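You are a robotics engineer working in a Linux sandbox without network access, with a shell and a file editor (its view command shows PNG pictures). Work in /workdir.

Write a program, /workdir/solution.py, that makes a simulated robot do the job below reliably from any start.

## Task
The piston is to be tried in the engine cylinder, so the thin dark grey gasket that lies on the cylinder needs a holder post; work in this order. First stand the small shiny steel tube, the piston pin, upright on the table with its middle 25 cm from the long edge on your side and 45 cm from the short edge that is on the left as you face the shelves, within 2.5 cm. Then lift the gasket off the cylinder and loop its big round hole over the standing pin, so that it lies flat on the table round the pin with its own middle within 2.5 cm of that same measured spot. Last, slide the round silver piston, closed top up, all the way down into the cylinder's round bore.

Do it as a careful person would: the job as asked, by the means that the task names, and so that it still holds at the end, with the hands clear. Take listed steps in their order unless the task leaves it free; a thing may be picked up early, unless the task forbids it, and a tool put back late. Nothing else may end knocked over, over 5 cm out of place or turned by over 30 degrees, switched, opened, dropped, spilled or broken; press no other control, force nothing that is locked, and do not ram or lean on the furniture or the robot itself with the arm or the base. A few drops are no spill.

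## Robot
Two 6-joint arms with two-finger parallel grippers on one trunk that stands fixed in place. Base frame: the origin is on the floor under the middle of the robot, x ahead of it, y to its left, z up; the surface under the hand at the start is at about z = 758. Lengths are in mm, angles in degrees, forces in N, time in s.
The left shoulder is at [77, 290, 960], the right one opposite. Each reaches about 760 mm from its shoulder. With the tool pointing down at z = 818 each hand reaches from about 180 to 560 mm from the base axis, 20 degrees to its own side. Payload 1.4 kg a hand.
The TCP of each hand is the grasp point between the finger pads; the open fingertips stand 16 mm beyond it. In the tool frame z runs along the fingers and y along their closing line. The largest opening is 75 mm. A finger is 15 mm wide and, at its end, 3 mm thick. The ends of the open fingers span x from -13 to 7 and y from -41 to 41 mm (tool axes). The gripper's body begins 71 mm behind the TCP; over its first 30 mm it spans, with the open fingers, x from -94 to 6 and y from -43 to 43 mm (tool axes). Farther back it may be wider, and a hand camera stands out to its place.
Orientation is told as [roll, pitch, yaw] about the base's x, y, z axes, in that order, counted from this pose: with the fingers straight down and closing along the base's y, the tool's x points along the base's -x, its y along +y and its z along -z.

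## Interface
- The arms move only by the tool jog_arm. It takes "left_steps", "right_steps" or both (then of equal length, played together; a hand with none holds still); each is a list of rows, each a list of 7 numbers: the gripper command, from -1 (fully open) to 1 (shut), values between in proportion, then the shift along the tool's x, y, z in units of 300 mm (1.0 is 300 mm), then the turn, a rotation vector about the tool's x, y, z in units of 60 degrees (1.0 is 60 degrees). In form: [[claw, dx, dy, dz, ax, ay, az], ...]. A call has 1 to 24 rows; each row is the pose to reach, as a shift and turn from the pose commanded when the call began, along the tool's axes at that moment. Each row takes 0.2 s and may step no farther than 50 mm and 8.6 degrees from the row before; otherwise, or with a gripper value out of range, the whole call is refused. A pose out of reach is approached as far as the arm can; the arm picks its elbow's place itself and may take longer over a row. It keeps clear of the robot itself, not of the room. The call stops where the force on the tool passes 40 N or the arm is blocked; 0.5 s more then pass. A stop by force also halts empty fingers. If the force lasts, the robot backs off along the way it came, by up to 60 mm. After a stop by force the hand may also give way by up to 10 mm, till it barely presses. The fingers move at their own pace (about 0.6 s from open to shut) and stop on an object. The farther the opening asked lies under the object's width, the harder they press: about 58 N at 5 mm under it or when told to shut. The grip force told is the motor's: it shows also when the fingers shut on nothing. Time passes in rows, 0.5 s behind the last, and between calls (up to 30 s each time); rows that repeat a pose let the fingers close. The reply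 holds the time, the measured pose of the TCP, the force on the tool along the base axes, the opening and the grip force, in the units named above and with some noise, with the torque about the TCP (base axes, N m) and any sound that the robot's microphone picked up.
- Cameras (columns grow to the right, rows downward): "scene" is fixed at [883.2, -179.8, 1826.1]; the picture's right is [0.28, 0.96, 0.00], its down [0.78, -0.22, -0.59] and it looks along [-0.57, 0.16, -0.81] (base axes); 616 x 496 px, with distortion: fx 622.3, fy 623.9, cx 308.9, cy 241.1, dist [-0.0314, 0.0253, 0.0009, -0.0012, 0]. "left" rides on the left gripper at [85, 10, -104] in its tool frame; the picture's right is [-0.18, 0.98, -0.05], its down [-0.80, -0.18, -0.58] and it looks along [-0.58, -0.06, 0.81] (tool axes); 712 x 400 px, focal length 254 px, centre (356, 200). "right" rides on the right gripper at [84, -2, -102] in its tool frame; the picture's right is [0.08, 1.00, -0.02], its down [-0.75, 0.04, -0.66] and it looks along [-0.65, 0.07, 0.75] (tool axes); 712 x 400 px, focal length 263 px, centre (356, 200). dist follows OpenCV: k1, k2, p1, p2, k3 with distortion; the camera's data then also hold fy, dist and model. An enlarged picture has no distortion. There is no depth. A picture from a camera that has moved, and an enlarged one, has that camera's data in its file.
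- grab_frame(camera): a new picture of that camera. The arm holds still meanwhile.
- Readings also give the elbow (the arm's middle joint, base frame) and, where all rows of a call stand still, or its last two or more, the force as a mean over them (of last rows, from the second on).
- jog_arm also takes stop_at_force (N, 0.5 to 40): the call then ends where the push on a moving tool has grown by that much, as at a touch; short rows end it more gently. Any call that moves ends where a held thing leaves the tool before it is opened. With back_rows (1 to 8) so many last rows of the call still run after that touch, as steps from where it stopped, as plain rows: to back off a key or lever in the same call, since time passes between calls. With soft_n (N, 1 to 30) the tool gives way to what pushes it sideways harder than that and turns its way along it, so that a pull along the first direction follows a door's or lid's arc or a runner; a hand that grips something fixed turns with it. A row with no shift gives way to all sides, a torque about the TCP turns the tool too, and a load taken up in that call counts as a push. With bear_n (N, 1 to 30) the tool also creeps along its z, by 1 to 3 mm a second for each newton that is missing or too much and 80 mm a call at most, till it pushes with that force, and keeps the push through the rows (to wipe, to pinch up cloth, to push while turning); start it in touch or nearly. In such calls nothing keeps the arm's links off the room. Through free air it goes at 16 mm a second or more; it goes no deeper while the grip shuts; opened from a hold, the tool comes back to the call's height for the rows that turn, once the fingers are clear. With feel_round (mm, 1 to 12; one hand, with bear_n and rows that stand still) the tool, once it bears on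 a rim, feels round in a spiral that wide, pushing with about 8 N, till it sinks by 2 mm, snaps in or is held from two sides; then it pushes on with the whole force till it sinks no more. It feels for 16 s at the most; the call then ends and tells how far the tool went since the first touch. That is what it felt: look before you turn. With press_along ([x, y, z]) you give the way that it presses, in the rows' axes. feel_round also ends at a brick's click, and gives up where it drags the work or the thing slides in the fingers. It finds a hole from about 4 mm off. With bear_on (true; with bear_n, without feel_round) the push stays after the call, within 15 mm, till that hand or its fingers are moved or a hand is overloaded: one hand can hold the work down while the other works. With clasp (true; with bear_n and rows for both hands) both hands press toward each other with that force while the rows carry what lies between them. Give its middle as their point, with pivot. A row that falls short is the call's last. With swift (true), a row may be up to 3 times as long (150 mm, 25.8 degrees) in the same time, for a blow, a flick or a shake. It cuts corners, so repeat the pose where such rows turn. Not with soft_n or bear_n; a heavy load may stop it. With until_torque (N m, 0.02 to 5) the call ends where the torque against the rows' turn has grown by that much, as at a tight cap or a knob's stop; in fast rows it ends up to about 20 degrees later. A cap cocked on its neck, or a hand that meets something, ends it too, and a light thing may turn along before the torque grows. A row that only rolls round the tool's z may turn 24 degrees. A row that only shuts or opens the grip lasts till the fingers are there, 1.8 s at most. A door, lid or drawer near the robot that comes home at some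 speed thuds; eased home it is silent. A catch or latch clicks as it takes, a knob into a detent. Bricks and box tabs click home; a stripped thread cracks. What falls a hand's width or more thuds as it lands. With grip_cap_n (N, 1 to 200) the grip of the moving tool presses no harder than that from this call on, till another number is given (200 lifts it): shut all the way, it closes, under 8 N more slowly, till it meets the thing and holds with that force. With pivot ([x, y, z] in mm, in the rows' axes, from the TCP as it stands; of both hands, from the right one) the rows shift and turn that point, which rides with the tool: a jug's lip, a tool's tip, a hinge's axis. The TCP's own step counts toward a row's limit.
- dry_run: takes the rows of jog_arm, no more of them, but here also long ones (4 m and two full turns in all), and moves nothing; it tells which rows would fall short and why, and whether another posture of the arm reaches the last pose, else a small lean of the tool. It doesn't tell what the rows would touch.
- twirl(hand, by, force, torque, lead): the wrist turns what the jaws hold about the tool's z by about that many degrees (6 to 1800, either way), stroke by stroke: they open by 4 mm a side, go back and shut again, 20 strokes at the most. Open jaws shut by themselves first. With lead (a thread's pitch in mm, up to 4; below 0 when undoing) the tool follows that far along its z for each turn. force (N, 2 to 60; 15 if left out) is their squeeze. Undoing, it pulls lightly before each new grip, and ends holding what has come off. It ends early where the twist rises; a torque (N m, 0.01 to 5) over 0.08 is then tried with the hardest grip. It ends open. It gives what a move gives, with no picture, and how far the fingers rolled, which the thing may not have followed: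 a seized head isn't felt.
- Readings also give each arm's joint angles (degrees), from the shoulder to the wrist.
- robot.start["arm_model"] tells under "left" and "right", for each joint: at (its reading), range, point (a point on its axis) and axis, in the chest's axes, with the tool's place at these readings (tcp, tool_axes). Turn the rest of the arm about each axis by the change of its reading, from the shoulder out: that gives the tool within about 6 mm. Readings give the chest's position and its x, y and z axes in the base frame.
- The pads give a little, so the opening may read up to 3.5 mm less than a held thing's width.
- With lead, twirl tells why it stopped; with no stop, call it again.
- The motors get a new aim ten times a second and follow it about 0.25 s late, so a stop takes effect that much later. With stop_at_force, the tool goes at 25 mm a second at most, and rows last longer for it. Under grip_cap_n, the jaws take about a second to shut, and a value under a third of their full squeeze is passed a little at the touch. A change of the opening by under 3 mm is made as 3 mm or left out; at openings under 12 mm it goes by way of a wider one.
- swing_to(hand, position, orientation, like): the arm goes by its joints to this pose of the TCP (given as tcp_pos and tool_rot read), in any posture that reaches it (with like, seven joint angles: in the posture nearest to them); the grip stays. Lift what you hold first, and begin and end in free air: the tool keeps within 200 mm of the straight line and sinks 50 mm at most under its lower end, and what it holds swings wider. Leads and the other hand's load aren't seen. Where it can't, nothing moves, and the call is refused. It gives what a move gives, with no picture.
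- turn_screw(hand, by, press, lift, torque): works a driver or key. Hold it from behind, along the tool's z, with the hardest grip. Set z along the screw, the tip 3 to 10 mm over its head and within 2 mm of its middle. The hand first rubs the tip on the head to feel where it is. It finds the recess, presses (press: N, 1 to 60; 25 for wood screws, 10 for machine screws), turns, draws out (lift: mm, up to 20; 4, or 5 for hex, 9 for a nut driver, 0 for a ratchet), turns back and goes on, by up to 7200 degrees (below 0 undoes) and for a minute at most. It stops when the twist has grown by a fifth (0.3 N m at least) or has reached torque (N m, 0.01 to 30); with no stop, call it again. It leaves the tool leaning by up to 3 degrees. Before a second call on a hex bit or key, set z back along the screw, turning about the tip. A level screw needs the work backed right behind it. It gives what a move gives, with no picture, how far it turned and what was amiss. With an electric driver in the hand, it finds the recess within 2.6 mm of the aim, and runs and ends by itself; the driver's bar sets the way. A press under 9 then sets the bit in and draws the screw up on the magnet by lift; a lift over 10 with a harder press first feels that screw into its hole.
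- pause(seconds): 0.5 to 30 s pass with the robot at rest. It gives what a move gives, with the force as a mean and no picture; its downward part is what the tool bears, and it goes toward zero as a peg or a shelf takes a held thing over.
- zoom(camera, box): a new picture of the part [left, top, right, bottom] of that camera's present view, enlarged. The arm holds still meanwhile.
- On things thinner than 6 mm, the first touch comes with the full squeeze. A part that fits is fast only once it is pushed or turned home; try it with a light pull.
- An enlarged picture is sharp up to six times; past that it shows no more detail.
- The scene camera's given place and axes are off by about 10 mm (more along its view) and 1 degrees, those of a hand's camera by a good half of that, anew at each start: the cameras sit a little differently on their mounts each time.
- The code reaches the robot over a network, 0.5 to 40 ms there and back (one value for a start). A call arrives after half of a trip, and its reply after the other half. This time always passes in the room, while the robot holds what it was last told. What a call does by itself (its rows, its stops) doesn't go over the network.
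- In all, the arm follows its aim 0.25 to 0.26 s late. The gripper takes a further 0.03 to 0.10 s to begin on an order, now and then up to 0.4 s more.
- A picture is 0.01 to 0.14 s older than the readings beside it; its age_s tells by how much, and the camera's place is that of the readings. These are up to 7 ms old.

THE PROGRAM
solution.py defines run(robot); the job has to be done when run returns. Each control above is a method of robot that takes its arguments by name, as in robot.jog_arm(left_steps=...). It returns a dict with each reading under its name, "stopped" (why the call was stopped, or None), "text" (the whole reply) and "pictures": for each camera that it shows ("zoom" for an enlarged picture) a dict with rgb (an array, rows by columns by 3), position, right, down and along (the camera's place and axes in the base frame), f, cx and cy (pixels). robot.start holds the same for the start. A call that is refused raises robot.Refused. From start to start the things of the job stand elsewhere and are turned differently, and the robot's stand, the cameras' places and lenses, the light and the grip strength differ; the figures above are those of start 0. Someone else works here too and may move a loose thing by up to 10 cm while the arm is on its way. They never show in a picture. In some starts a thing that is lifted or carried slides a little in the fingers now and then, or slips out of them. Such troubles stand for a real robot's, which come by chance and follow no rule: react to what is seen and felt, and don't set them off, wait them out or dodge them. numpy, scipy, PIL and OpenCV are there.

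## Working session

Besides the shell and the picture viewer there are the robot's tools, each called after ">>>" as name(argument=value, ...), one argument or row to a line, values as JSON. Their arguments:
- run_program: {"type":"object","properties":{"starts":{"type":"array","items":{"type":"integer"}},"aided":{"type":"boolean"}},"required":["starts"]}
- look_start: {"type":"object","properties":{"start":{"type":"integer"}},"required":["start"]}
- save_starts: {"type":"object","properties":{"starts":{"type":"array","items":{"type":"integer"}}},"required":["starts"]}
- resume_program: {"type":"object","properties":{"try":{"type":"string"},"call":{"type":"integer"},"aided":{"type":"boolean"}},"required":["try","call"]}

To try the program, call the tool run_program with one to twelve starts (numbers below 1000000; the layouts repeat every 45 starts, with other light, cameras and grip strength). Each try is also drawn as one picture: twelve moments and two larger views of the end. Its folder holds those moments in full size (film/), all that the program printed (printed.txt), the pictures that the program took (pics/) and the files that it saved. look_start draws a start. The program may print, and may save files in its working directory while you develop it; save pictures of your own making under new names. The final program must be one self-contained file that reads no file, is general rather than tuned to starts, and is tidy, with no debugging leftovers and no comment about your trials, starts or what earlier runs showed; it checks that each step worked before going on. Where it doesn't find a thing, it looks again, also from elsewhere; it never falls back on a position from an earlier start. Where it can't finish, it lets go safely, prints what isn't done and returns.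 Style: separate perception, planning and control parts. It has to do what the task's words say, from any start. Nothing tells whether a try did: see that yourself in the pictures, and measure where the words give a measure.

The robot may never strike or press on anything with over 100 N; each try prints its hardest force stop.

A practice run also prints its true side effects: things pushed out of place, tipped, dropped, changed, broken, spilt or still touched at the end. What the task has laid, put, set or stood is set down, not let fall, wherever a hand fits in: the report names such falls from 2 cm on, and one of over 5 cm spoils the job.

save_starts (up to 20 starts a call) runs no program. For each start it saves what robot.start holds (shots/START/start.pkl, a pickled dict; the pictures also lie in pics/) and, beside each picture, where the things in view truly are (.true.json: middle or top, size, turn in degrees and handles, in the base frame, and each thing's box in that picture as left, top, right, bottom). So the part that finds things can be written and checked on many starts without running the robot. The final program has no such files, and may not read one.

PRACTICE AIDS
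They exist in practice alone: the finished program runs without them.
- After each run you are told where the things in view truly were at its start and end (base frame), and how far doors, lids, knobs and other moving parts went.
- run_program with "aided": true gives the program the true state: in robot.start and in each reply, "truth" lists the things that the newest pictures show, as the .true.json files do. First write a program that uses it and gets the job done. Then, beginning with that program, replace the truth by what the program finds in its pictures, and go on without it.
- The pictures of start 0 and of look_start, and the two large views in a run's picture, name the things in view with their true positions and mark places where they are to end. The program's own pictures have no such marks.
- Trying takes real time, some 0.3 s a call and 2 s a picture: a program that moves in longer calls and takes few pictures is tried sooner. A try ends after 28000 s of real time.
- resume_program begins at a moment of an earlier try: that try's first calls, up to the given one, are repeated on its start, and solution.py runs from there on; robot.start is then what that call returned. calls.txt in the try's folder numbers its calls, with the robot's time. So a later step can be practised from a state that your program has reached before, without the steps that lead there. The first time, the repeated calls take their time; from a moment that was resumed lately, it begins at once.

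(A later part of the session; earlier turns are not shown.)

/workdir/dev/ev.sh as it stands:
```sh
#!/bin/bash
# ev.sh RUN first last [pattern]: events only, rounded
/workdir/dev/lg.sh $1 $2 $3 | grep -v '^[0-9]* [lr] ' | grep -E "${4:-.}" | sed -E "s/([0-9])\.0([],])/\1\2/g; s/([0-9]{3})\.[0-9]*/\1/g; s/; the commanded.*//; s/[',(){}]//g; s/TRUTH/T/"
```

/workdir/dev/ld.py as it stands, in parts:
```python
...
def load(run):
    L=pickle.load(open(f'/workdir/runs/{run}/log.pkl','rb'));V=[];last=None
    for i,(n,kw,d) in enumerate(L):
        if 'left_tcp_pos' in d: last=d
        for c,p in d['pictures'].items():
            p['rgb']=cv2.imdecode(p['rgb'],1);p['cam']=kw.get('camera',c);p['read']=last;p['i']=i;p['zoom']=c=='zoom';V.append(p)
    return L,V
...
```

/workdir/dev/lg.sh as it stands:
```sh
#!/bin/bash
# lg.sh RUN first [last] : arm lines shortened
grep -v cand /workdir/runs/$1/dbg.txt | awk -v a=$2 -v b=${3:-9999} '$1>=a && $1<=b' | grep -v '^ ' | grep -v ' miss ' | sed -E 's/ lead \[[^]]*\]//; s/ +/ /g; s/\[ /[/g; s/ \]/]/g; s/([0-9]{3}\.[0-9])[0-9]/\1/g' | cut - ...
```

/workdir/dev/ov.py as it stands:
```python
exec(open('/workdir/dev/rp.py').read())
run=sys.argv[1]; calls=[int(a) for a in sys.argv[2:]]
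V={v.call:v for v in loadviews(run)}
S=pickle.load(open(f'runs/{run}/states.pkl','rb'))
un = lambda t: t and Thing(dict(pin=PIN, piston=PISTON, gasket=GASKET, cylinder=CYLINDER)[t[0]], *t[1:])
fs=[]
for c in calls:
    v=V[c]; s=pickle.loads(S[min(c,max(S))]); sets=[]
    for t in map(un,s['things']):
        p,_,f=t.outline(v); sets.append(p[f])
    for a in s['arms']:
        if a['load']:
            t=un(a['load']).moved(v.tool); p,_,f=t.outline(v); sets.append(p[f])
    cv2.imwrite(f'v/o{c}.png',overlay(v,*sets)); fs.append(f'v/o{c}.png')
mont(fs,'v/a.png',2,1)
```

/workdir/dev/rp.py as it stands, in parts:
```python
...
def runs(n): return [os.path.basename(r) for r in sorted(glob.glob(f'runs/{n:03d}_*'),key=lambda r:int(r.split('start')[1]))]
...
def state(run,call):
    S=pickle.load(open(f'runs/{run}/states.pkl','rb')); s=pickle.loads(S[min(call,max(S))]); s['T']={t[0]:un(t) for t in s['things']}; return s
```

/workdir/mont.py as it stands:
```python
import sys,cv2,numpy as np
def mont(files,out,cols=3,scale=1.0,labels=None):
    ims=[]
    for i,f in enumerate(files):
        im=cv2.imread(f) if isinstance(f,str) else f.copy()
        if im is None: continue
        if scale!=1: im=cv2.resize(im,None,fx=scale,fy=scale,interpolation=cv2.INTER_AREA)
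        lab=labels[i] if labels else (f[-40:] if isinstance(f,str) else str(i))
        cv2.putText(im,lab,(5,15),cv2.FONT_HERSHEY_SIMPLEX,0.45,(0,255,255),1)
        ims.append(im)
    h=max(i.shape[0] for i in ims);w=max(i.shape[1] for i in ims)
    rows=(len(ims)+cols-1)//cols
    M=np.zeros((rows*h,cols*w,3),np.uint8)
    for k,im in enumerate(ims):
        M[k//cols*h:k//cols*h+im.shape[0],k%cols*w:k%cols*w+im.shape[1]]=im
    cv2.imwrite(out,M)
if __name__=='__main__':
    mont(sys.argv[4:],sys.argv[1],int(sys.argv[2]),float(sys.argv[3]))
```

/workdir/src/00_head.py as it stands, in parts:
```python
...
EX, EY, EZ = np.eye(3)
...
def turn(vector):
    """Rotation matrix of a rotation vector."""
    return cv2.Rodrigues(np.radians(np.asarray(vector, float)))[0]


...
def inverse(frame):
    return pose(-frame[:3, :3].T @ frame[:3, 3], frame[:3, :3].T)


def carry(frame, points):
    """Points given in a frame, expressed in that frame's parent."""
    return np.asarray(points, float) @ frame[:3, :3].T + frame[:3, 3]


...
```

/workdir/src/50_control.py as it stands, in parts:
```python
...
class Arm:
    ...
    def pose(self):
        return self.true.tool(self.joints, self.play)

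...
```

>>> run_program(
  starts=[1,2,3,4,5,6,7,8,9,10,17,29],
  aided=true,
)

```text
start 1: the program ran to its end; ended at 835 s after 426 calls; force stops 0; side effects: none; picture: runs/034_start1/film.png
truly, at the start (base frame, mm): wrist pin middle [534.0, 172.0, 790.0], turned 7.0 degrees; folding table top top [652.0, -284.0, 767.0], turned -89.0 degrees; steel head gasket middle [414.0, -117.0, 839.0], turned -89.0 degrees; piston middle [221.0, -44.0, 787.0], turned 81.0 degrees; cylinder bore top [414.0, -102.0, 767.0], turned -101.0 degrees; engine cylinder middle [414.0, -105.0, 802.0], turned -89.0 degrees; cylinder stud middle [587.0, 508.0, 771.0], turned -86.0 degrees; cylinder stud middle [587.0, 546.0, 771.0], turned -90.0 degrees; cylinder stud middle [593.0, 526.0, 771.0], turned -88.0 degrees; cylinder stud middle [593.0, 565.0, 771.0], turned -92.0 degrees; head nut middle [683.0, -40.0, 771.0], turned -57.0 degrees; head nut middle [654.0, 87.0, 771.0], turned 27.0 degrees
truly, at the end (base frame, mm): wrist pin middle [432.0, 177.0, 790.0], turned 2.0 degrees; folding table top top [652.0, -284.0, 767.0], turned -89.0 degrees; steel head gasket middle [354.0, -68.0, 810.0], turned -119.0 degrees; piston middle [221.0, -44.0, 787.0], turned 81.0 degrees; steel rule middle [584.0, -489.0, 768.0], turned -163.0 degrees; small torque wrench setting grip middle [548.0, -672.0, 783.0], turned to 0.0 degrees (shut 0.0, open 270.0)
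truly, parts that move: small torque wrench setting grip turns from 0 (shut) to 270 (open) degrees: 0 at the start, 0 to 0 on the way, 0 at the end
Setback: the fingers have not closed on the gasket.
Setback: the gasket is not to be found.
Setback: the gasket is not to be found.
Setback: the gasket is not to be found.
Setback: the gasket is not to be found.
Setback: the gasket is not to be found.
Not done: loop the gasket over the pin; slide the piston into the bore.

start 2: the program ran to its end; ended at 507 s after 269 calls; force stops 0; side effects: none; picture: runs/034_start2/film.png
truly, at the start (base frame, mm): wrist pin middle [601.0, 271.0, 789.0], turned -133.0 degrees; folding table top top [640.0, -211.0, 767.0], turned -87.0 degrees; steel head gasket middle [495.0, -17.0, 835.0], turned -87.0 degrees; piston middle [270.0, 47.0, 786.0], turned 162.0 degrees; cylinder bore top [494.0, -2.0, 768.0], turned -99.0 degrees; engine cylinder middle [495.0, -5.0, 801.0], turned -87.0 degrees; cylinder stud middle [543.0, 576.0, 771.0], turned -84.0 degrees; cylinder stud middle [541.0, 615.0, 771.0], turned -88.0 degrees; cylinder stud middle [548.0, 597.0, 771.0], turned -86.0 degrees; cylinder stud middle [546.0, 636.0, 771.0], turned -90.0 degrees
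truly, at the end (base frame, mm): 
Setback: the fingers have not closed on the gasket.
The job is done.

start 3: the program ran to its end; ended at 370 s after 192 calls; force stops 0; side effects: none; picture: runs/034_start3/film.png
truly, at the start (base frame, mm): wrist pin middle [568.0, 140.0, 788.0], turned 146.0 degrees; folding table top top [656.0, -358.0, 764.0], turned -95.0 degrees; steel head gasket middle [499.0, -175.0, 831.0], turned -95.0 degrees; piston middle [274.0, -42.0, 783.0], turned 51.0 degrees; cylinder bore top [500.0, -160.0, 765.0], turned -107.0 degrees; engine cylinder middle [500.0, -163.0, 797.0], turned -95.0 degrees
truly, at the end (base frame, mm): wrist pin middle [491.0, 118.0, 788.0], turned 140.0 degrees; folding table top top [656.0, -358.0, 764.0], turned -95.0 degrees; steel head gasket middle [496.0, 117.0, 765.0], turned -27.0 degrees; piston middle [498.0, -160.0, 783.0], turned 102.0 degrees; cylinder bore top [498.0, -160.0, 765.0], turned -102.0 degrees; short socket middle [567.0, -509.0, 778.0], turned -149.0 degrees
truly, parts that move: small torque wrench setting grip turns from 0 (shut) to 270 (open) degrees: 0 at the start, 0 to 0 on the way, 0 at the end
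The job is done.

start 4: the program ran to its end; ended at 995 s after 530 calls; force stops 0; side effects: none; picture: runs/034_start4/film.png
truly, at the start (base frame, mm): wrist pin middle [728.0, 71.0, 777.0], turned 168.0 degrees; folding table top top [610.0, -339.0, 754.0], turned -96.0 degrees; steel head gasket middle [570.0, -163.0, 828.0], turned -96.0 degrees; piston middle [408.0, -41.0, 775.0], turned 124.0 degrees; cylinder bore top [572.0, -148.0, 754.0], turned -108.0 degrees; engine cylinder middle [572.0, -152.0, 790.0], turned -96.0 degrees; cylinder stud middle [641.0, 454.0, 758.0], turned -93.0 degrees; cylinder stud middle [645.0, 494.0, 758.0], turned -97.0 degrees; cylinder stud middle [649.0, 474.0, 758.0], turned -95.0 degrees; short socket middle [564.0, -416.0, 768.0], turned -86.0 degrees; cylinder stud middle [653.0, 512.0, 758.0], turned -99.0 degrees
truly, at the end (base frame, mm): wrist pin middle [456.0, 140.0, 777.0], turned 164.0 degrees; folding table top top [610.0, -339.0, 754.0], turned -96.0 degrees; steel head gasket middle [458.0, 138.0, 755.0], turned -66.0 degrees; piston middle [552.0, -162.0, 775.0], turned 101.0 degrees; cylinder bore top [552.0, -162.0, 754.0], turned -109.0 degrees; steel rule middle [536.0, -515.0, 755.0], turned 176.0 degrees; can lid middle [636.0, -467.0, 936.0], turned -21.0 degrees; small torque wrench setting grip middle [459.0, -711.0, 771.0], turned to 0.0 degrees (shut 0.0, open 270.0); short socket middle [564.0, -416.0, 768.0], turned -86.0 degrees; small ratchet middle [575.0, -560.0, 764.0], turned -167.0 degrees; parts cleaner can middle [636.0, -467.0, 844.0], turned -21.0 degrees; taper punch middle [567.0, -640.0, 761.0], turned 110.0 degrees
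truly, parts that move: small torque wrench setting grip turns from 0 (shut) to 270 (open) degrees: 0 at the start, 0 to 0 on the way, 0 at the end
Setback: the right arm cannot reach along its way.
Setback: the right arm cannot reach along its way.
Setback: the right arm cannot reach along its way.
Setback: the right arm cannot reach along its way.
The job is done.

start 5: the program ran to its end; ended at 651 s after 352 calls; force stops 0; side effects: none; picture: runs/034_start5/film.png
truly, at the start (base frame, mm): wrist pin middle [633.0, 35.0, 786.0], turned -96.0 degrees; folding table top top [665.0, -264.0, 761.0], turned -89.0 degrees; steel head gasket middle [607.0, -97.0, 832.0], turned -89.0 degrees; piston middle [433.0, -142.0, 781.0], turned 64.0 degrees; cylinder bore top [607.0, -81.0, 762.0], turned -101.0 degrees; engine cylinder middle [607.0, -84.0, 796.0], turned -89.0 degrees
truly, at the end (base frame, mm): wrist pin middle [450.0, 190.0, 786.0], turned -87.0 degrees; folding table top top [665.0, -264.0, 761.0], turned -89.0 degrees; steel head gasket middle [453.0, 187.0, 762.0], turned -64.0 degrees; piston middle [606.0, -83.0, 781.0], turned 41.0 degrees; cylinder bore top [606.0, -83.0, 762.0], turned -104.0 degrees
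truly, parts that move: small torque wrench setting grip turns from 0 (shut) to 270 (open) degrees: 0 at the start, 0 to 0 on the way, 0 at the end
Setback: the right arm stopped (stopped in row 4 (right hand): the held thing left the tool; the commanded pose is now the measured one).
Setback: the piston is not to be found.
Setback: the piston is not where it was.
The job is done.

start 6: the program ran to its end; ended at 636 s after 351 calls; force stops 0; side effects: none; picture: runs/034_start6/film.png
truly, at the start (base frame, mm): wrist pin middle [643.0, 97.0, 785.0], turned -174.0 degrees; folding table top top [653.0, -293.0, 762.0], turned -90.0 degrees; steel head gasket middle [518.0, -88.0, 829.0], turned -90.0 degrees; piston middle [272.0, -107.0, 781.0], turned -47.0 degrees; cylinder bore top [518.0, -72.0, 762.0], turned -102.0 degrees; engine cylinder middle [518.0, -75.0, 795.0], turned -90.0 degrees; short socket middle [591.0, -447.0, 776.0], turned -81.0 degrees; cylinder stud middle [595.0, 500.0, 766.0], turned -87.0 degrees; cylinder stud middle [595.0, 538.0, 766.0], turned -91.0 degrees; cylinder stud middle [601.0, 518.0, 766.0], turned -89.0 degrees; can lid middle [693.0, -417.0, 944.0], turned -15.0 degrees; cylinder stud middle [601.0, 558.0, 766.0], turned -93.0 degrees; parts cleaner can middle [693.0, -417.0, 852.0], turned -15.0 degrees; steel rule middle [599.0, -476.0, 763.0], turned -178.0 degrees
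truly, at the end (base frame, mm): wrist pin middle [437.0, 161.0, 785.0], turned -174.0 degrees; folding table top top [653.0, -293.0, 762.0], turned -90.0 degrees; steel head gasket middle [432.0, 162.0, 763.0], turned -150.0 degrees; piston middle [517.0, -73.0, 781.0], turned -67.0 degrees; cylinder bore top [517.0, -73.0, 762.0], turned -105.0 degrees; cylinder stud middle [595.0, 500.0, 766.0], turned -87.0 degrees; short socket middle [591.0, -447.0, 776.0], turned -81.0 degrees; cylinder stud middle [595.0, 538.0, 766.0], turned -91.0 degrees; cylinder stud middle [601.0, 518.0, 766.0], turned -89.0 degrees; small torque wrench setting grip middle [545.0, -680.0, 779.0], turned to 0.0 degrees (shut 0.0, open 270.0); cylinder stud middle [601.0, 558.0, 766.0], turned -93.0 degrees
truly, parts that move: small torque wrench setting grip turns from 0 (shut) to 270 (open) degrees: 0 at the start, 0 to 0 on the way, 0 at the end
The job is done.

start 7: the program ran to its end; ended at 380 s after 194 calls; force stops 0; side effects: none; picture: runs/034_start7/film.png
truly, at the start (base frame, mm): wrist pin middle [559.0, 77.0, 786.0], turned -150.0 degrees; steel head gasket middle [504.0, -45.0, 831.0], turned -48.0 degrees; piston middle [428.0, -216.0, 783.0], turned 31.0 degrees; cylinder bore top [493.0, -33.0, 765.0], turned -60.0 degrees; spark plug middle [407.0, 474.0, 837.0], turned 28.0 degrees; cylinder stud middle [243.0, 556.0, 768.0], turned -45.0 degrees; cylinder stud middle [233.0, 575.0, 768.0], turned -47.0 degrees; cylinder head middle [421.0, 480.0, 797.0], turned 28.0 degrees; cylinder stud middle [216.0, 586.0, 768.0], turned -49.0 degrees; cylinder stud middle [207.0, 604.0, 768.0], turned -51.0 degrees; engine cylinder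 middle [495.0, -35.0, 797.0], turned -48.0 degrees; lube dish middle [446.0, 663.0, 786.0], turned -42.0 degrees; head nut middle [573.0, 304.0, 768.0], turned -60.0 degrees; nut dish middle [657.0, 426.0, 786.0], turned -60.0 degrees
truly, at the end (base frame, mm): wrist pin middle [350.0, 207.0, 786.0], turned -144.0 degrees; folding table top top [812.0, 4.0, 764.0], turned -48.0 degrees; steel head gasket middle [366.0, 202.0, 765.0], turned 50.0 degrees; piston middle [491.0, -34.0, 783.0], turned 45.0 degrees; cylinder stud middle [243.0, 556.0, 768.0], turned -45.0 degrees; cylinder head middle [421.0, 480.0, 797.0], turned 28.0 degrees
The job is done.

start 8: the program ran to its end; ended at 522 s after 269 calls; force stops 0; side effects: none; picture: runs/034_start8/film.png
truly, at the start (base frame, mm): wrist pin middle [670.0, 195.0, 785.0], turned 144.0 degrees; folding table top top [676.0, -278.0, 763.0], turned -90.0 degrees; steel head gasket middle [639.0, -108.0, 832.0], turned -90.0 degrees; piston middle [435.0, -16.0, 782.0], turned 121.0 degrees; engine cylinder middle [639.0, -96.0, 797.0], turned -90.0 degrees
truly, at the end (base frame, mm): wrist pin middle [466.0, 184.0, 785.0], turned 137.0 degrees; folding table top top [676.0, -278.0, 763.0], turned -90.0 degrees; steel head gasket middle [467.0, 178.0, 764.0], turned -65.0 degrees; piston middle [636.0, -95.0, 782.0], turned 91.0 degrees
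truly, parts that move: small torque wrench setting grip turns from 0 (shut) to 270 (open) degrees: 0 at the start, 0 to 0 on the way, 0 at the end
Setback: the piston is not where it was.
The job is done.

start 9: the program ran to its end; ended at 448 s after 235 calls; force stops 0; side effects: none; picture: runs/034_start9/film.png
truly, at the start (base frame, mm): wrist pin middle [518.0, 128.0, 784.0], turned -164.0 degrees; folding table top top [625.0, -284.0, 761.0], turned -94.0 degrees; steel head gasket middle [451.0, -101.0, 834.0], turned -94.0 degrees; piston middle [273.0, -184.0, 781.0], turned -97.0 degrees; cylinder bore top [452.0, -86.0, 761.0], turned -106.0 degrees; engine cylinder middle [451.0, -90.0, 797.0], turned -94.0 degrees; cylinder stud middle [624.0, 511.0, 764.0], turned -91.0 degrees; cylinder stud middle [626.0, 548.0, 764.0], turned -95.0 degrees; cylinder stud middle [631.0, 530.0, 764.0], turned -93.0 degrees; cylinder stud middle [634.0, 567.0, 764.0], turned -97.0 degrees
truly, at the end (base frame, mm): wrist pin middle [446.0, 191.0, 784.0], turned -160.0 degrees; folding table top top [625.0, -284.0, 761.0], turned -94.0 degrees; steel head gasket middle [450.0, 191.0, 761.0], turned 29.0 degrees; piston middle [450.0, -85.0, 781.0], turned -58.0 degrees; cylinder bore top [450.0, -85.0, 761.0], turned -106.0 degrees; steel rule middle [517.0, -414.0, 762.0], turned -137.0 degrees; small torque wrench setting grip middle [489.0, -662.0, 778.0], turned to 0.0 degrees (shut 0.0, open 270.0); short socket middle [550.0, -431.0, 775.0], turned -140.0 degrees; can lid middle [655.0, -411.0, 943.0], turned -19.0 degrees; small ratchet middle [599.0, -506.0, 771.0], turned -165.0 degrees
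truly, parts that move: small torque wrench setting grip turns from 0 (shut) to 270 (open) degrees: 0 at the start, 0 to 0 on the way, 0 at the end
The job is done.

start 10: the program ran to its end; ended at 422 s after 212 calls; force stops 0; side effects: none; picture: runs/034_start10/film.png
truly, at the start (base frame, mm): wrist pin middle [570.0, 122.0, 779.0], turned 70.0 degrees; folding table top top [561.0, -366.0, 756.0], turned -97.0 degrees; steel head gasket middle [539.0, -193.0, 824.0], turned -97.0 degrees; piston middle [413.0, -22.0, 775.0], turned 128.0 degrees; cylinder bore top [540.0, -178.0, 756.0], turned -109.0 degrees; engine cylinder middle [540.0, -181.0, 790.0], turned -97.0 degrees; cylinder stud middle [593.0, 428.0, 760.0], turned -94.0 degrees; short socket middle [515.0, -452.0, 770.0], turned -118.0 degrees; cylinder stud middle [597.0, 466.0, 760.0], turned -98.0 degrees; cylinder stud middle [601.0, 445.0, 760.0], turned -96.0 degrees; can lid middle [587.0, -494.0, 939.0], turned -22.0 degrees; cylinder stud middle [606.0, 485.0, 760.0], turned -100.0 degrees; parts cleaner can middle [587.0, -494.0, 846.0], turned -22.0 degrees; steel rule middle [448.0, -550.0, 757.0], turned 177.0 degrees
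truly, at the end (base frame, mm): wrist pin middle [400.0, 118.0, 779.0], turned 61.0 degrees; folding table top top [561.0, -366.0, 756.0], turned -97.0 degrees; steel head gasket middle [405.0, 116.0, 757.0], turned 2.0 degrees; piston middle [539.0, -174.0, 775.0], turned -155.0 degrees; cylinder bore top [539.0, -174.0, 756.0], turned -104.0 degrees; steel rule middle [448.0, -550.0, 757.0], turned 177.0 degrees; short socket middle [515.0, -452.0, 770.0], turned -118.0 degrees; small ratchet middle [526.0, -587.0, 766.0], turned -167.0 degrees; parts cleaner can middle [587.0, -494.0, 846.0], turned -22.0 degrees; small torque wrench setting grip middle [410.0, -739.0, 773.0], turned to 0.0 degrees (shut 0.0, open 270.0); taper punch middle [518.0, -667.0, 763.0], turned 110.0 degrees
truly, parts that move: small torque wrench setting grip turns from 0 (shut) to 270 (open) degrees: 0 at the start, 0 to 0 on the way, 0 at the end
The job is done.

start 17: the program ran to its end; ended at 376 s after 195 calls; force stops 0; side effects: none; picture: runs/034_start17/film.png
truly, at the start (base frame, mm): wrist pin middle [612.0, 130.0, 788.0], turned -179.0 degrees; folding table top top [666.0, -313.0, 766.0], turned -90.0 degrees; steel head gasket middle [583.0, -143.0, 839.0], turned -90.0 degrees; piston middle [371.0, -154.0, 787.0], turned 113.0 degrees; cylinder bore top [583.0, -127.0, 766.0], turned -102.0 degrees; engine cylinder middle [583.0, -131.0, 802.0], turned -90.0 degrees; cylinder stud middle [614.0, 479.0, 770.0], turned -87.0 degrees; cylinder stud middle [615.0, 519.0, 770.0], turned -91.0 degrees; cylinder stud middle [620.0, 498.0, 770.0], turned -89.0 degrees; cylinder stud middle [621.0, 538.0, 770.0], turned -93.0 degrees
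truly, at the end (base frame, mm): 
The job is done.

start 29: the program ran to its end; ended at 185 s after 83 calls; force stops 0; side effects: none; picture: runs/034_start29/film.png
truly, at the start (base frame, mm): wrist pin middle [736.0, 45.0, 774.0], turned -173.0 degrees; folding table top top [646.0, -376.0, 752.0], turned -95.0 degrees; steel head gasket middle [602.0, -201.0, 820.0], turned -95.0 degrees; piston middle [429.0, -69.0, 771.0], turned -116.0 degrees; engine cylinder middle [603.0, -190.0, 786.0], turned -95.0 degrees
truly, at the end (base frame, mm): wrist pin middle [736.0, 45.0, 774.0], turned -173.0 degrees; folding table top top [646.0, -376.0, 752.0], turned -95.0 degrees; steel head gasket middle [602.0, -201.0, 820.0], turned -95.0 degrees; piston middle [429.0, -69.0, 771.0], turned -116.0 degrees; cylinder bore top [604.0, -187.0, 753.0], turned -107.0 degrees; short socket middle [589.0, -479.0, 766.0], turned -71.0 degrees; steel rule middle [569.0, -576.0, 753.0], turned -162.0 degrees; can lid middle [675.0, -503.0, 935.0], turned -20.0 degrees
Setback: no arm can move the pin.
Setback: no arm can move the pin.
Setback: no arm can move the pin.
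Setback: no arm can move the pin.
Setback: no arm can move the pin.
Not done: stand the pin on the spot; loop the gasket over the pin; slide the piston into the bore.
```

```bash
cd /workdir && dev/ev.sh 034_start1 40 175; dev/lg.sh 034_start1 78 112 | grep '^[0-9]* [lr] '
```

```text
42 MEASURE pin [536 180 806] [-0.47 -0.28 -0.59] 0.0 1.07 0.98 0.91 tilted 0.12 0.98
42 UNDONE [stand the pin on the spot]
42 PLAN pin left room 1.0 lean 10.0 swing 0.0 0.0
45 GLANCE pin [538 181 805] [2.27 1.01 -0.94] 0.04 1.0
51 T st pin: [531 172 803] 8 1
51 HOLD pin [0.24 -0.48 -0.1] -0.12 1.0 tilted [-0.44 -0.21 0.53] [1.65 -0.7] 1.0
53 T st pin: [437 177 812] 5 0
53 HOLD pin [0.01 0.1 -0.4] 0.06 1.0 tilted [0.12 0.09 -0.43] [1.28 -0.65] 1.0
66 T st pin: [437 175 790] 4 0
70 MEASURE pin [439 181 806] [-0.87 -0.22 -2.38] -3.15 1.07 1.0 0.87 tilted 0.21 1.0
77 MEASURE gasket [419 -94.8 831] [-0.08 1.15 -1.47] -88.85 0.98 0.88 0.58 tilted 0.23 0.88
77 UNDONE [loop the gasket over the pin]
77 SLIDE -135 [-32.77 31.48 -0.]
77 PLAN gasket right room 1.0 lean 10.0 swing 0.0 -6.2
80 GLANCE gasket [420 -95.02 831] [0.91 -0.23 0.14] -89.0 0.92
89 T gasket: [388 -83 839] -100 0
89 SLID [array[-24.54 34.68 0.44] np.float640.9278846153846154]
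89 SLIDE -135 [-2.33 2.96 -0.]
89 PLAN gasket left room 1.0 lean -0.0 swing -97.49 1.14
95 GLANCE gasket [396 -60.41 831] [0.24 -0.07 -1.] -99.59 0.97
98 SETBACK the fingers have not closed on the gasket
104 T gasket: [354 -68 810] -119 66
108 MEASURE pin [439 181 806] [0.01 0.15 -2.58] -3.15 1.07 0.98 0.86 tilted 0.26 0.98
116 MEASURE gasket [396 -68.96 833] [-0.16 -8.56 -0.16] -99.23 0.98 0.11 0.1 tilted 2.54 0.09
151 UNDONE [loop the gasket over the pin]
151 SETBACK the gasket is not to be found
158 MEASURE pin [440 181 803] [0.62 -0.17 -4.81] -3.14 1.07 0.98 0.78 tilted 0.63 0.98
166 MEASURE gasket [396 -68.75 833] [0.32 -8.34 0.66] -96.24 0.98 0.1 0.08 tilted 0.73 0.12
78 r 157.7 [423.4 -112.8 918.5] F [-3.2 -1.7 -0.6] w 0.0 36.2 
79 r 160.4 [440.1 -129.3 853.9] F [-0.5 0.6 0.9] w 0.0 36.4 
81 r 162.2 [441.9 -129.9 839.7] F [0. 0.5 1.5] w 0.0 36.1 
82 r 163.9 [441.3 -130.1 833.6] F [-0.5 0.1 3.4] w 0.0 37.0 
83 r 165.5 [441.0 -130.3 833.1] F [0.3 -0.4 5.5] w 0.0 36.2 
84 r 169.9 [414.9 -100.1 833.0] F [4.3 0.7 5.5] w 0.0 35.8 
85 r 171.6 [407.0 -95.91 833.] F [2.5 -0.6 4.7] w 0.0 36.0 
86 r 173.1 [408.1 -96.35 833.1] F [5.2 2.6 4.1] w 0.0 36.3 
87 r 174.7 [408.5 -96.52 833.2] F [0.7 0.8 0.5] w 0.0 36.2 
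88 r 176.2 [405.9 -96.8 855.9] F [0.1 -1.3 -3.5] w 0.0 35.7 
90 l 177.7 [231.6 480.6 1004.1] F [-1.3 -1.7 -2.5] w 34.6 0.1 
91 r 183.1 [230.8 -480.6 1003.2] F [-2.6 2.7 -3.2] w 0.0 36.3 
92 r 183.9 [230.8 -480.6 1003.2] F [-1.6 1.6 -2.1] w 0.0 36.2 
93 l 189.3 [430.5 243.2 933.1] F [-6.9 2.2 -2.5] w 34.6 0.0 
94 l 193.2 [368.4 -27.19 854.2] F [-2.5 4.7 0.5] w 34.6 0.1 
96 l 195.0 [367.8 -27.2 838.5] F [-0.1 1.7 0.5] w 34.6 0.1 
97 l 196.5 [368.2 -26.67 824.9] F [0.2 0.6 1.9] w 34.6 0.1 
98 l 198.8 [367.7 -25.9 823.4] F [-0.4 0.5 0.5] w 0.0 14.9 
99 l 200.4 [367.4 -25.63 823.7] F [-0.1 -0.6 -0.4] w 0.0 15.6 
100 l 201.7 [367.5 -25.69 823.6] F [-1.8 2.4 -0.9] w 12.2 0.1 
101 l 204.1 [366. -25.09 869.4] F [0.2 0.6 -2.4] w 12.2 0.2 
102 l 209.5 [436.3 136.4 886.5] F [-3.2 0.7 -2.3] w 12.2 0.0 
103 l 212.0 [456.4 186.6 887.9] F [6. -1.7 1.2] w 12.2 0.0 
106 l 216.4 [451.9 167.5 888.1] F [5. -1.5 0.5] w 12.2 0.1 
109 l 222.1 [231.7 480.4 1004.6] F [-0.7 -2.2 -1.2] w 12.2 0.1 
110 r 227.5 [395.0 -73.55 919.2] F [-4.7 -2.7 -2.4] w 0.0 36.6 
111 r 228.3 [395.0 -73.55 919.2] F [-4.6 -2.8 -2.1] w 0.0 36.2 
```

```bash
cd /workdir && dev/ev.sh 034_start2 75 190 | cut -c1-150; echo; dev/ev.sh 034_start6 60 400 'UNDONE|TRUTH|BORE|ENTRY|PLAN' | cut -c1-130
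```

```text
81 MEASURE gasket [482 -7.49 828] [1.09 -0.59 0.05] -87.45 0.96 0.88 0.93 tilted 0.42 0.89
81 UNDONE [loop the gasket over the pin]
81 SLIDE -135 [-31.48 28.8 -0.]
81 PLAN gasket right room 1.0 lean 20.0 swing 0.0 -4.71
84 GLANCE gasket [483 -8.92 828] [0.56 -1.44 -0.11] -87.87 0.93
97 SLID [array[-30.52 31.18 1.83] np.float640.9223744292237442]
97 SLIDE -135 [2.68 2.1 -0.]
97 PLAN gasket left room 1.0 lean -0.0 swing -104 1.36
103 GLANCE gasket [452 24.26 828] [-0.84 2. -1.84] -95.02 0.97
107 SETBACK the fingers have not closed on the gasket
117 MEASURE pin [389 236 804] [-0.12 0.04 -0.33] -7.31 0.99 0.98 0.95 tilted 0.31 0.98
123 MEASURE gasket [458 11.64 828] [6. -12.63 -0.13] -95.66 0.96 0.08 0.04 tilted 8.74 0.11
129 MEASURE gasket [395 44.43 760] [0.03 -0.13 -0.24] -127 0.96 0.93 0.8 tilted 0.21 0.94
129 UNDONE [loop the gasket over the pin]
129 PLAN gasket left room 0.97 lean -0.0 swing -89.78 0.0
132 GLANCE gasket [394 44.4 761] [-0.91 -0.03 0.1] -127 0.96
138 HOLD gasket [-4.6 -3.92 -0.45] 6.33 0.18 tilted [-8.42 -7.39 -1.03] [0.53 -0.15] 0.95
141 HOLD gasket [-0.24 0.68 -1.21] 1.45 0.47 tilted [-0.77 -0.22 -2.06] [3.14 2.96] 0.96
156 MEASURE pin [389 236 804] [-0.02 -0.64 -0.62] -7.27 0.99 0.99 0.91 tilted 0.41 0.99
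162 MEASURE gasket [380 239 761] [2.12 0.53 -0.11] -10.46 0.96 0.92 0.83 tilted 0.44 0.94
168 MEASURE piston [256 42.68 798] [0.22 -0.35 0.21] 71.53 1.01 0.77 0.78 tilted 0.99 0.74
168 UNDONE [slide the piston into the bore]
177 MEASURE cylinder [481 -5.95 827] [-2.15 2.98 -0.18] -87.25 1.01 0.55 0.83 tilted 1.25 0.72
177 PLAN piston left room 1.0 lean 20.0 swing 0.0 0.0
183 GLANCE piston [257 42.14 797] [0.56 -0.54 -1.15] 71.86 0.92
188 HOLD piston [0.03 -0.01 -0.52] 0.37 0.85 tilted [0.05 -0.04 -0.53] [-0.01 0.04] 0.84

66 T st pin: [438 165 785] -174 0
78 UNDONE [loop the gasket over the pin]
78 PLAN gasket right room 1.0 lean 20.0 swing 0.0 -3.69
90 T gasket: [517 -51 829] -89 0
90 PLAN gasket left room 1.0 lean 30.0 swing 37.49 -1.59
103 T gasket: [514 -51 844] -91 0
105 T gasket: [434 158 833] -109 0
117 T gasket: [431 161 763] -109 0
135 UNDONE [slide the piston into the bore]
141 PLAN piston right room 1.0 lean 20.0 swing 0.0 -0.0
150 T piston: [272 -107 800] -46 0
155 T piston: [518 -72 857] -62 0
158 ENTRY dip [-5.05 0.6 -2.24] 7.07 -151
159 ENTRY lean [1.59 0.7 -3.17] 4.52 -151
161 T piston: [517 -73 843] -63 2 linder: [517 -77 795] -93 0
161 ENTRY roll [2.73 0.72 -4.02] -1.53 -151
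162 ENTRY wobble [2.86 0.53 -12.11] -0.58 -151
170 T piston: [517 -73 836] -63 1
194 BORE [-0.68 -0.5 56.24] 1.25 0.88
194 UNDONE [slide the piston into the bore]
194 PLAN piston right room 1.0 lean 20.0 swing 0.0 0.0
216 T piston: [517 -73 781] -67 0 linder: [516 -77 795] -93 0
220 UNDONE [stand the pin on the spot]
232 PLAN gasket left room 1.0 lean -0.0 swing -0.99 0.0
241 T gasket: [447 157 778] -87 0
243 T gasket: [322 -15 832] -138 0
254 T gasket: [320 -12 763] -138 0
266 UNDONE [loop the gasket over the pin]
266 PLAN gasket left room 1.0 lean -0.0 swing 0.11 -85.14
278 T gasket: [334 -23 777] -116 1
280 T gasket: [431 147 829] -172 3
293 T gasket: [430 148 763] -172 0
309 UNDONE [loop the gasket over the pin]
309 PLAN gasket left room 0.99 lean -0.0 swing -60.89 -41.2
318 T st pin: [437 161 785] -174 0 gasket: [434 131 777] -149 0
320 T gasket: [444 150 825] -127 1
331 T gasket: [432 162 763] -150 0
349 BORE [0.07 0.03 -0.07] 0.25 0.79
349 UNDONE []
```

```bash
cd /workdir && dev/ev.sh 034_start6 40 400 'MEASURE|table|HOLD' | cut -c1-150; dev/lg.sh 034_start2 100 110;  grep table runs/034_start6/dbg.txt; cat > dev/t.py <<'EOF'
exec(open('/workdir/dev/rp.py').read())
for r in runs(34):
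    L=pickle.load(open(f'runs/{r}/log.pkl','rb')); s=state(r,9999); T={}
    for _,_,d in L:
        if d['pictures']:
            for t in d.get('truth',[]): T[t['name']]=t
    tt=T['folding table top']; F=pose((*tt['top'][:2],0),turn(tt['yaw']*EZ))
    loc=lambda k: carry(inverse(F),T[k]['centre'])[:2]+(455,205)
    mine=carry(inverse(s['corner']),s['T']['pin'].top)[:2]-(450,250)
    print(r,'pin true',loc('wrist pin'),'mine',mine,'diff',loc('wrist pin')-mine,'gasket',loc('steel head gasket'))
EOF
python3 dev/t.py; python3 dev/ov.py 034_start1 95 104 111 112 115 116
```

```text
42 MEASURE pin [641 97.93 806] [2.88 -1.53 -1.4] 0.04 1.1 0.94 0.92 tilted 0.98 0.9
53 HOLD pin [0.56 3.78 2.6] -0.29 0.9 tilted [2.28 3.17 1.3] [-0.9 0.63] 0.9
55 HOLD pin [2.78 -1.36 1.38] -0.26 1.0 tilted [2.69 -1.55 1.38] [-0.22 -0.5] 1.0
70 MEASURE pin [433 167 808] [-5.21 -2.42 -2.15] 0.17 1.1 0.96 0.87 tilted 0.55 0.96
78 MEASURE gasket [514 -69.75 828] [1.66 0.3 -0.03] -89.93 0.99 0.81 0.87 tilted 0.78 0.87
103 HOLD gasket [-0.53 0.41 0.12] -1.86 0.88 tilted [-0.9 0.49 0.29] [0.04 -0.18] 0.88
105 HOLD gasket [0.43 -0.06 -0.12] 0.06 0.92 tilted [-0.3 0.78 0.31] [0.13 -0.38] 0.89
121 MEASURE pin [433 168 807] [0.26 1.11 -2.79] 0.19 1.1 0.94 0.87 tilted 0.37 0.94
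127 MEASURE gasket [431 178 762] [-5.12 0.61 0.84] -109 0.99 0.88 0.74 tilted 0.21 0.9
135 MEASURE piston [268 -105 797] [1.54 0.39 -0.64] 43.81 1.0 0.98 0.97 tilted 0.01 0.98
141 MEASURE cylinder [516 -68.33 826] [1.95 2.14 -0.95] -89.8 1.0 0.81 0.98 tilted 0.57 0.86
150 HOLD piston [-0.11 0.08 0.35] -0.56 0.83 tilted [0.09 0.26 0.21] [-0.14 -0.18] 0.84
155 HOLD piston [0.22 -0.02 0.2] 5.13 0.84 tilted [0.16 -0.06 0.25] [0.05 -0.07] 0.84
161 HOLD piston [-0.48 -0.08 0.08] -0.15 0.86 tilted [0.03 0.17 -0.27] [-0.43 -0.18] 0.84
174 MEASURE pin [433 168 806] [0.61 0.69 -3.2] 0.19 1.1 0.94 0.85 tilted 0.48 0.9
180 MEASURE gasket [432 177 762] [0.53 -0.55 1.15] -109 0.99 0.57 0.5 tilted 3.63 0.56
186 MEASURE gasket [432 178 763] [0.12 1.18 1.87] -109 0.99 0.6 0.53 tilted 2.29 0.64
194 MEASURE cylinder [515 -70.35 826] [-1.29 -1.69 -0.86] -92.56 1.0 0.57 0.47 tilted 0.99 0.63
220 MEASURE pin [432 167 809] [-1.94 -1.6 -1.18] 0.2 1.1 0.6 0.48 tilted 2.65 0.81
226 MEASURE gasket [433 180 763] [0.67 1.34 1.88] -109 0.99 0.54 0.49 tilted 1.66 0.58
232 MEASURE gasket [432 179 763] [0.79 1.63 1.9] -108 0.99 0.81 0.74 tilted 0.97 0.81
241 HOLD gasket [3.13 -2.08 -1.57] 10.85 0.19 tilted [10.78 -1.11 -0.72] [-0.04 -0.47] 0.92
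243 HOLD gasket [-0.19 0.09 -0.] -0.1 0.93 tilted [-0.15 0.2 0.1] [0.14 -0.22] 0.93
258 MEASURE pin [435 170 803] [0.51 2.71 2.47] -0.41 1.1 0.56 0.59 tilted 0.74 0.83
266 MEASURE gasket [328 -0.84 762] [-1.35 -0.84 1.6] -138 0.99 0.83 0.83 tilted 0.22 0.82
278 HOLD gasket [5.99 -6.1 -0.65] 3.99 0.2 tilted [8.95 -3.33 -0.15] [1.68 0.22] 0.28
280 HOLD gasket [-1.8 -6.03 -5.08] 8.44 0.16 tilted [2.18 -6.74 4.31] [-6.02 -6.03] 0.26
297 MEASURE pin [433 170 811] [0.03 0.99 1.42] -0.42 1.1 0.94 0.81 tilted 0.3 0.94
303 MEASURE gasket [442 154 763] [-1.42 -12.76 2.78] 166 0.99 0.48 0.83 tilted 1.05 0.49
309 MEASURE gasket [442 153 763] [-0.62 -0.15 2.25] -171 0.99 0.72 0.78 tilted 1.14 0.71
318 HOLD gasket [2.37 -7.08 -0.3] 2.24 0.25 tilted [6.91 -2. 6.14] [0.19 -4.05] 0.33
320 HOLD gasket [4.52 -6.13 -0.47] 4.31 0.2 tilted [7.82 -7.91 -0.36] [-0.34 -0.31] 0.94
335 MEASURE pin [433 166 811] [-0.03 -4.1 1.19] -0.41 1.1 0.96 0.82 tilted 0.56 0.94
341 MEASURE gasket [442 174 762] [0.04 -1.82 1.47] -149 0.99 0.87 0.81 tilted 0.43 0.88
349 MEASURE cylinder [515 -69. 825] [-0.03 1.34 -1.89] -92.12 1.0 0.87 0.87 tilted 0.16 0.87
100 r 197.1 [231.9 -480.6 1004.3] F [-2.6 3.1 -2.8] w 0.0 35.7 
101 l 202.6 [424.8 306.0 932.1] F [-3. 0.4 -1.7] w 33.8 0.1 
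102 l 206.7 [422.7 52.38 852.1] F [-3.7 3.4 -0.1] w 33.8 0.1 
103 GLANCE gasket [452.0 24.26 828.8] [-0.84 2. -1.84] -95.02 0.97
104 l 208.4 [421.8 53.08 836.4] F [-0.2 0.6 1.8] w 33.8 0.0 
105 l 210.0 [421.4 53.75 823.6] F [-1.6 1.4 1.3] w 33.8 0.0 
106 l 211.1 [421.8 54.46 821.2] F [0.9 0.2 2.] w 33.8 0.1 
107 l 213.4 [421.6 55.42 817.8] F [1. -1. 1.2] w 0.0 34.8 
107 SETBACK the fingers have not closed on the gasket
108 l 214.9 [421.0 55.88 817.7] F [-1.2 1.8 0.2] w 0.0 34.9 
109 l 216.3 [420.9 55.97 817.7] F [-2.4 2.4 -0.6] w 12.0 0.1 
110 l 218.6 [420.1 56. 864.5] F [0.3 -0.5 -1.9] w 12.0 0.1 
34 table -90.0 675.0 741.67
034_start1 pin true [-9.77 -6.92] mine [-2.54 -6.35] diff [-7.23 -0.57] gasket [233.83 -89.18]
034_start2 pin true [-28.38 191.28] mine [-0.64 -7.27] diff [-27.74 198.55] gasket [253.68  70.35]
034_start3 pin true [-4.81 -0.86] mine [-1.2   6.91] diff [-3.61 -7.76] gasket [-4.25  4.21]
034_start4 pin true [-5.28  1.77] mine [1.23 4.52] diff [-6.51 -2.74] gasket [-3.5   3.97]
034_start5 pin true [-2.68 -2.04] mine [1.56 6.23] diff [-4.24 -8.28] gasket [0.37 0.9 ]
034_start6 pin true [  1. -11.] mine [ 3.01 -5.11] diff [-2.01 -5.89] gasket [  0. -16.]
034_start7 pin true [-5.  -2.5] mine [-0.58  0.48] diff [-4.42 -2.98] gasket [9.43 6.05]
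034_start8 pin true [-7. -5.] mine [-2.69 -1.59] diff [-4.31 -3.41] gasket [-1. -4.]
034_start9 pin true [-6.36 -6.7 ] mine [ 0.18 -2.56] diff [-6.54 -4.14] gasket [-6.64 -2.71]
034_start10 pin true [ -5.77 -13.78] mine [-2.76 -4.31] diff [-3.01 -9.48] gasket [-4.4  -8.58]
034_start17 pin true [-8. -3.] mine [-3.01 -1.61] diff [-4.99 -1.39] gasket [-3.  2.]
034_start29 pin true [ 27.76 257.96] mine [ 35.68 268.82] diff [ -7.92 -10.85] gasket [284.5  145.92]Traceback (most recent call last):
  File "/workdir/dev/ov.py", line 8, in <module>
    v=V[c]; s=pickle.loads(S[min(c,max(S))]); sets=[]
      ~^^^
KeyError: 111
```

View /workdir/v/a.png

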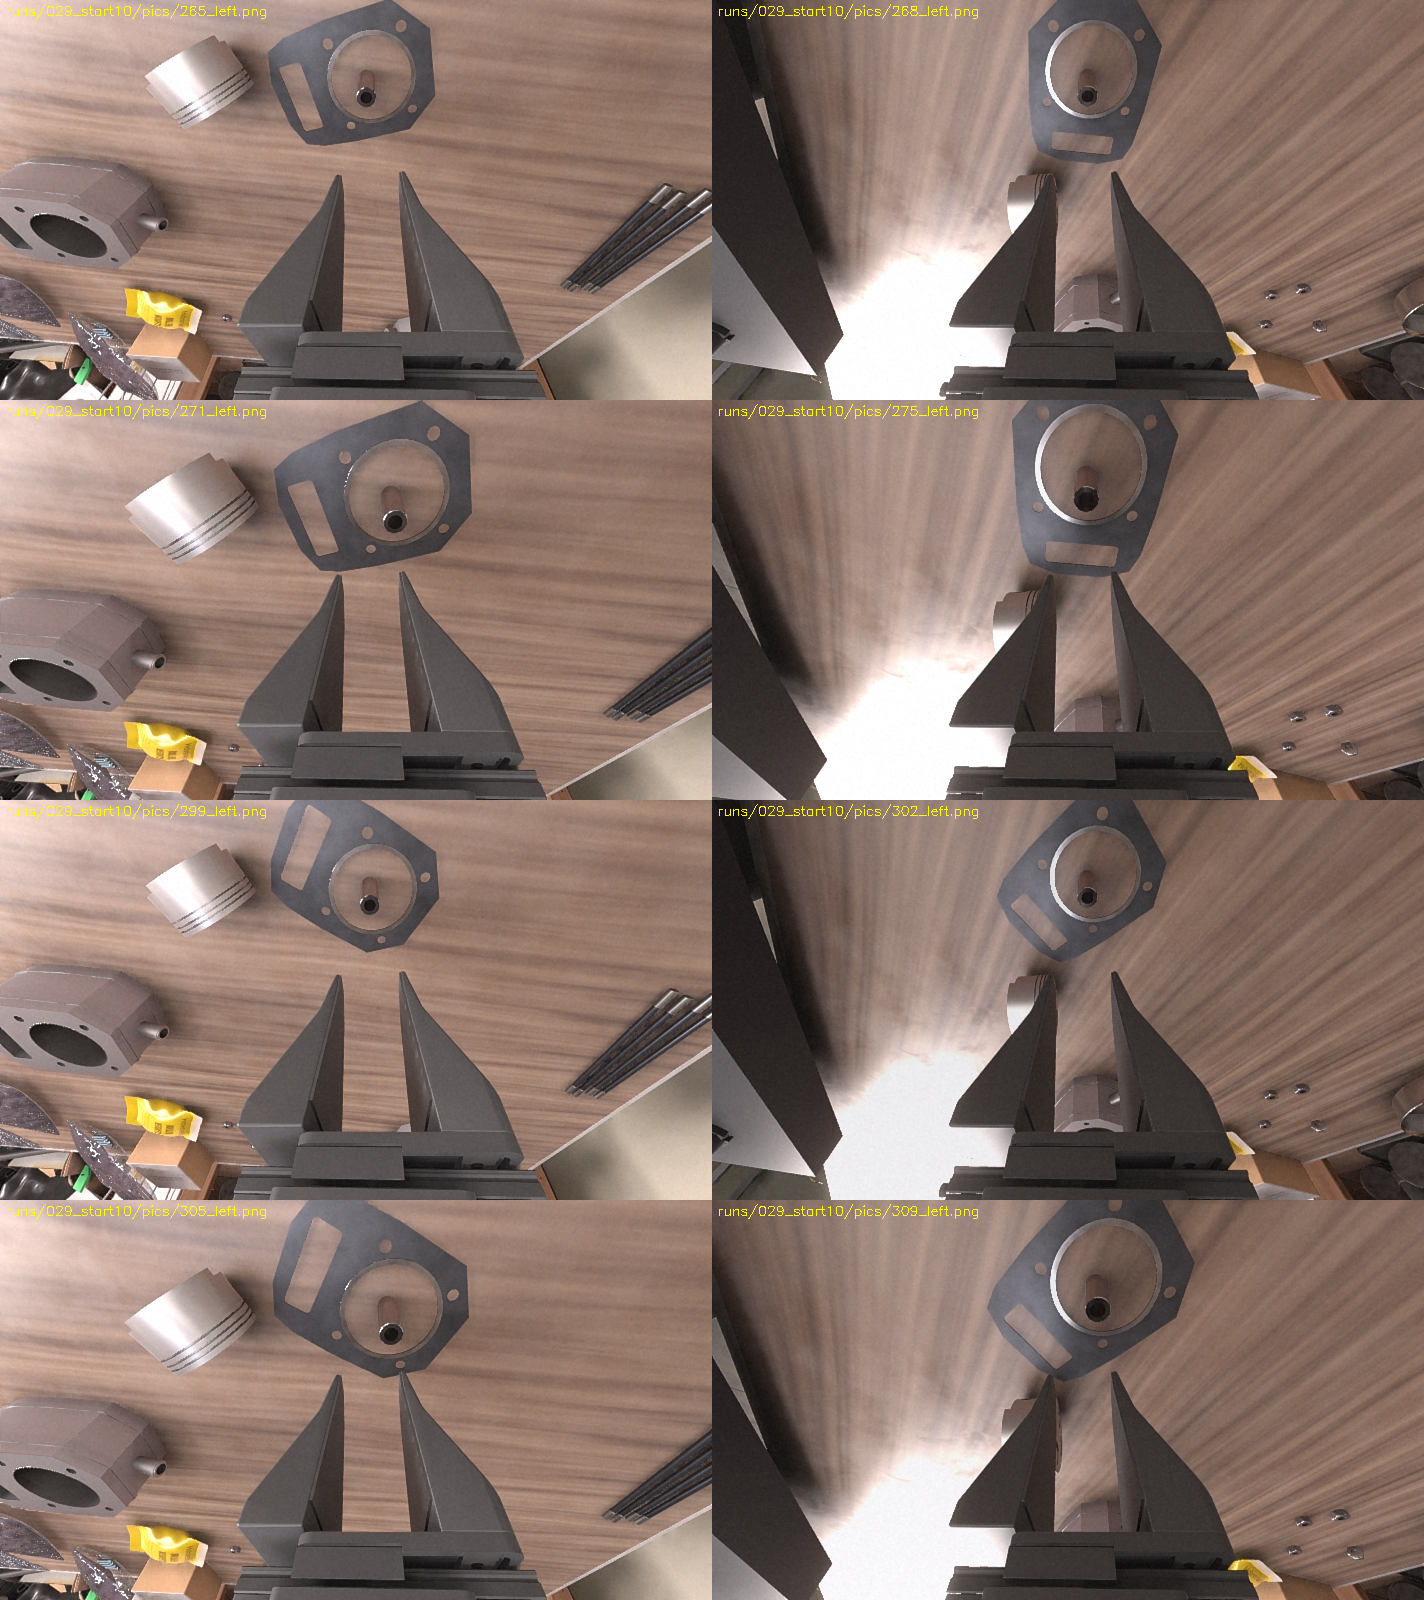

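```bash
cd /workdir && sed -i 's/    v=V\[c\]; s=/    c=min(k for k in V if k>=c); v=V[c]; s=/' dev/ov.py && python3 dev/ov.py 034_start1 95 112 113 116 && cp v/a.png v/b.png; python3 dev/ov.py 034_start2 103 && python3 dev/ov.py 034_start6 180 && python3 -c "
from mont import mont
mont(['v/o95.png','v/o103.png','v/o112.png','v/o113.png','v/o116.png','v/o180.png'],'v/a.png',2,1)"
```

```text
(no output)
```

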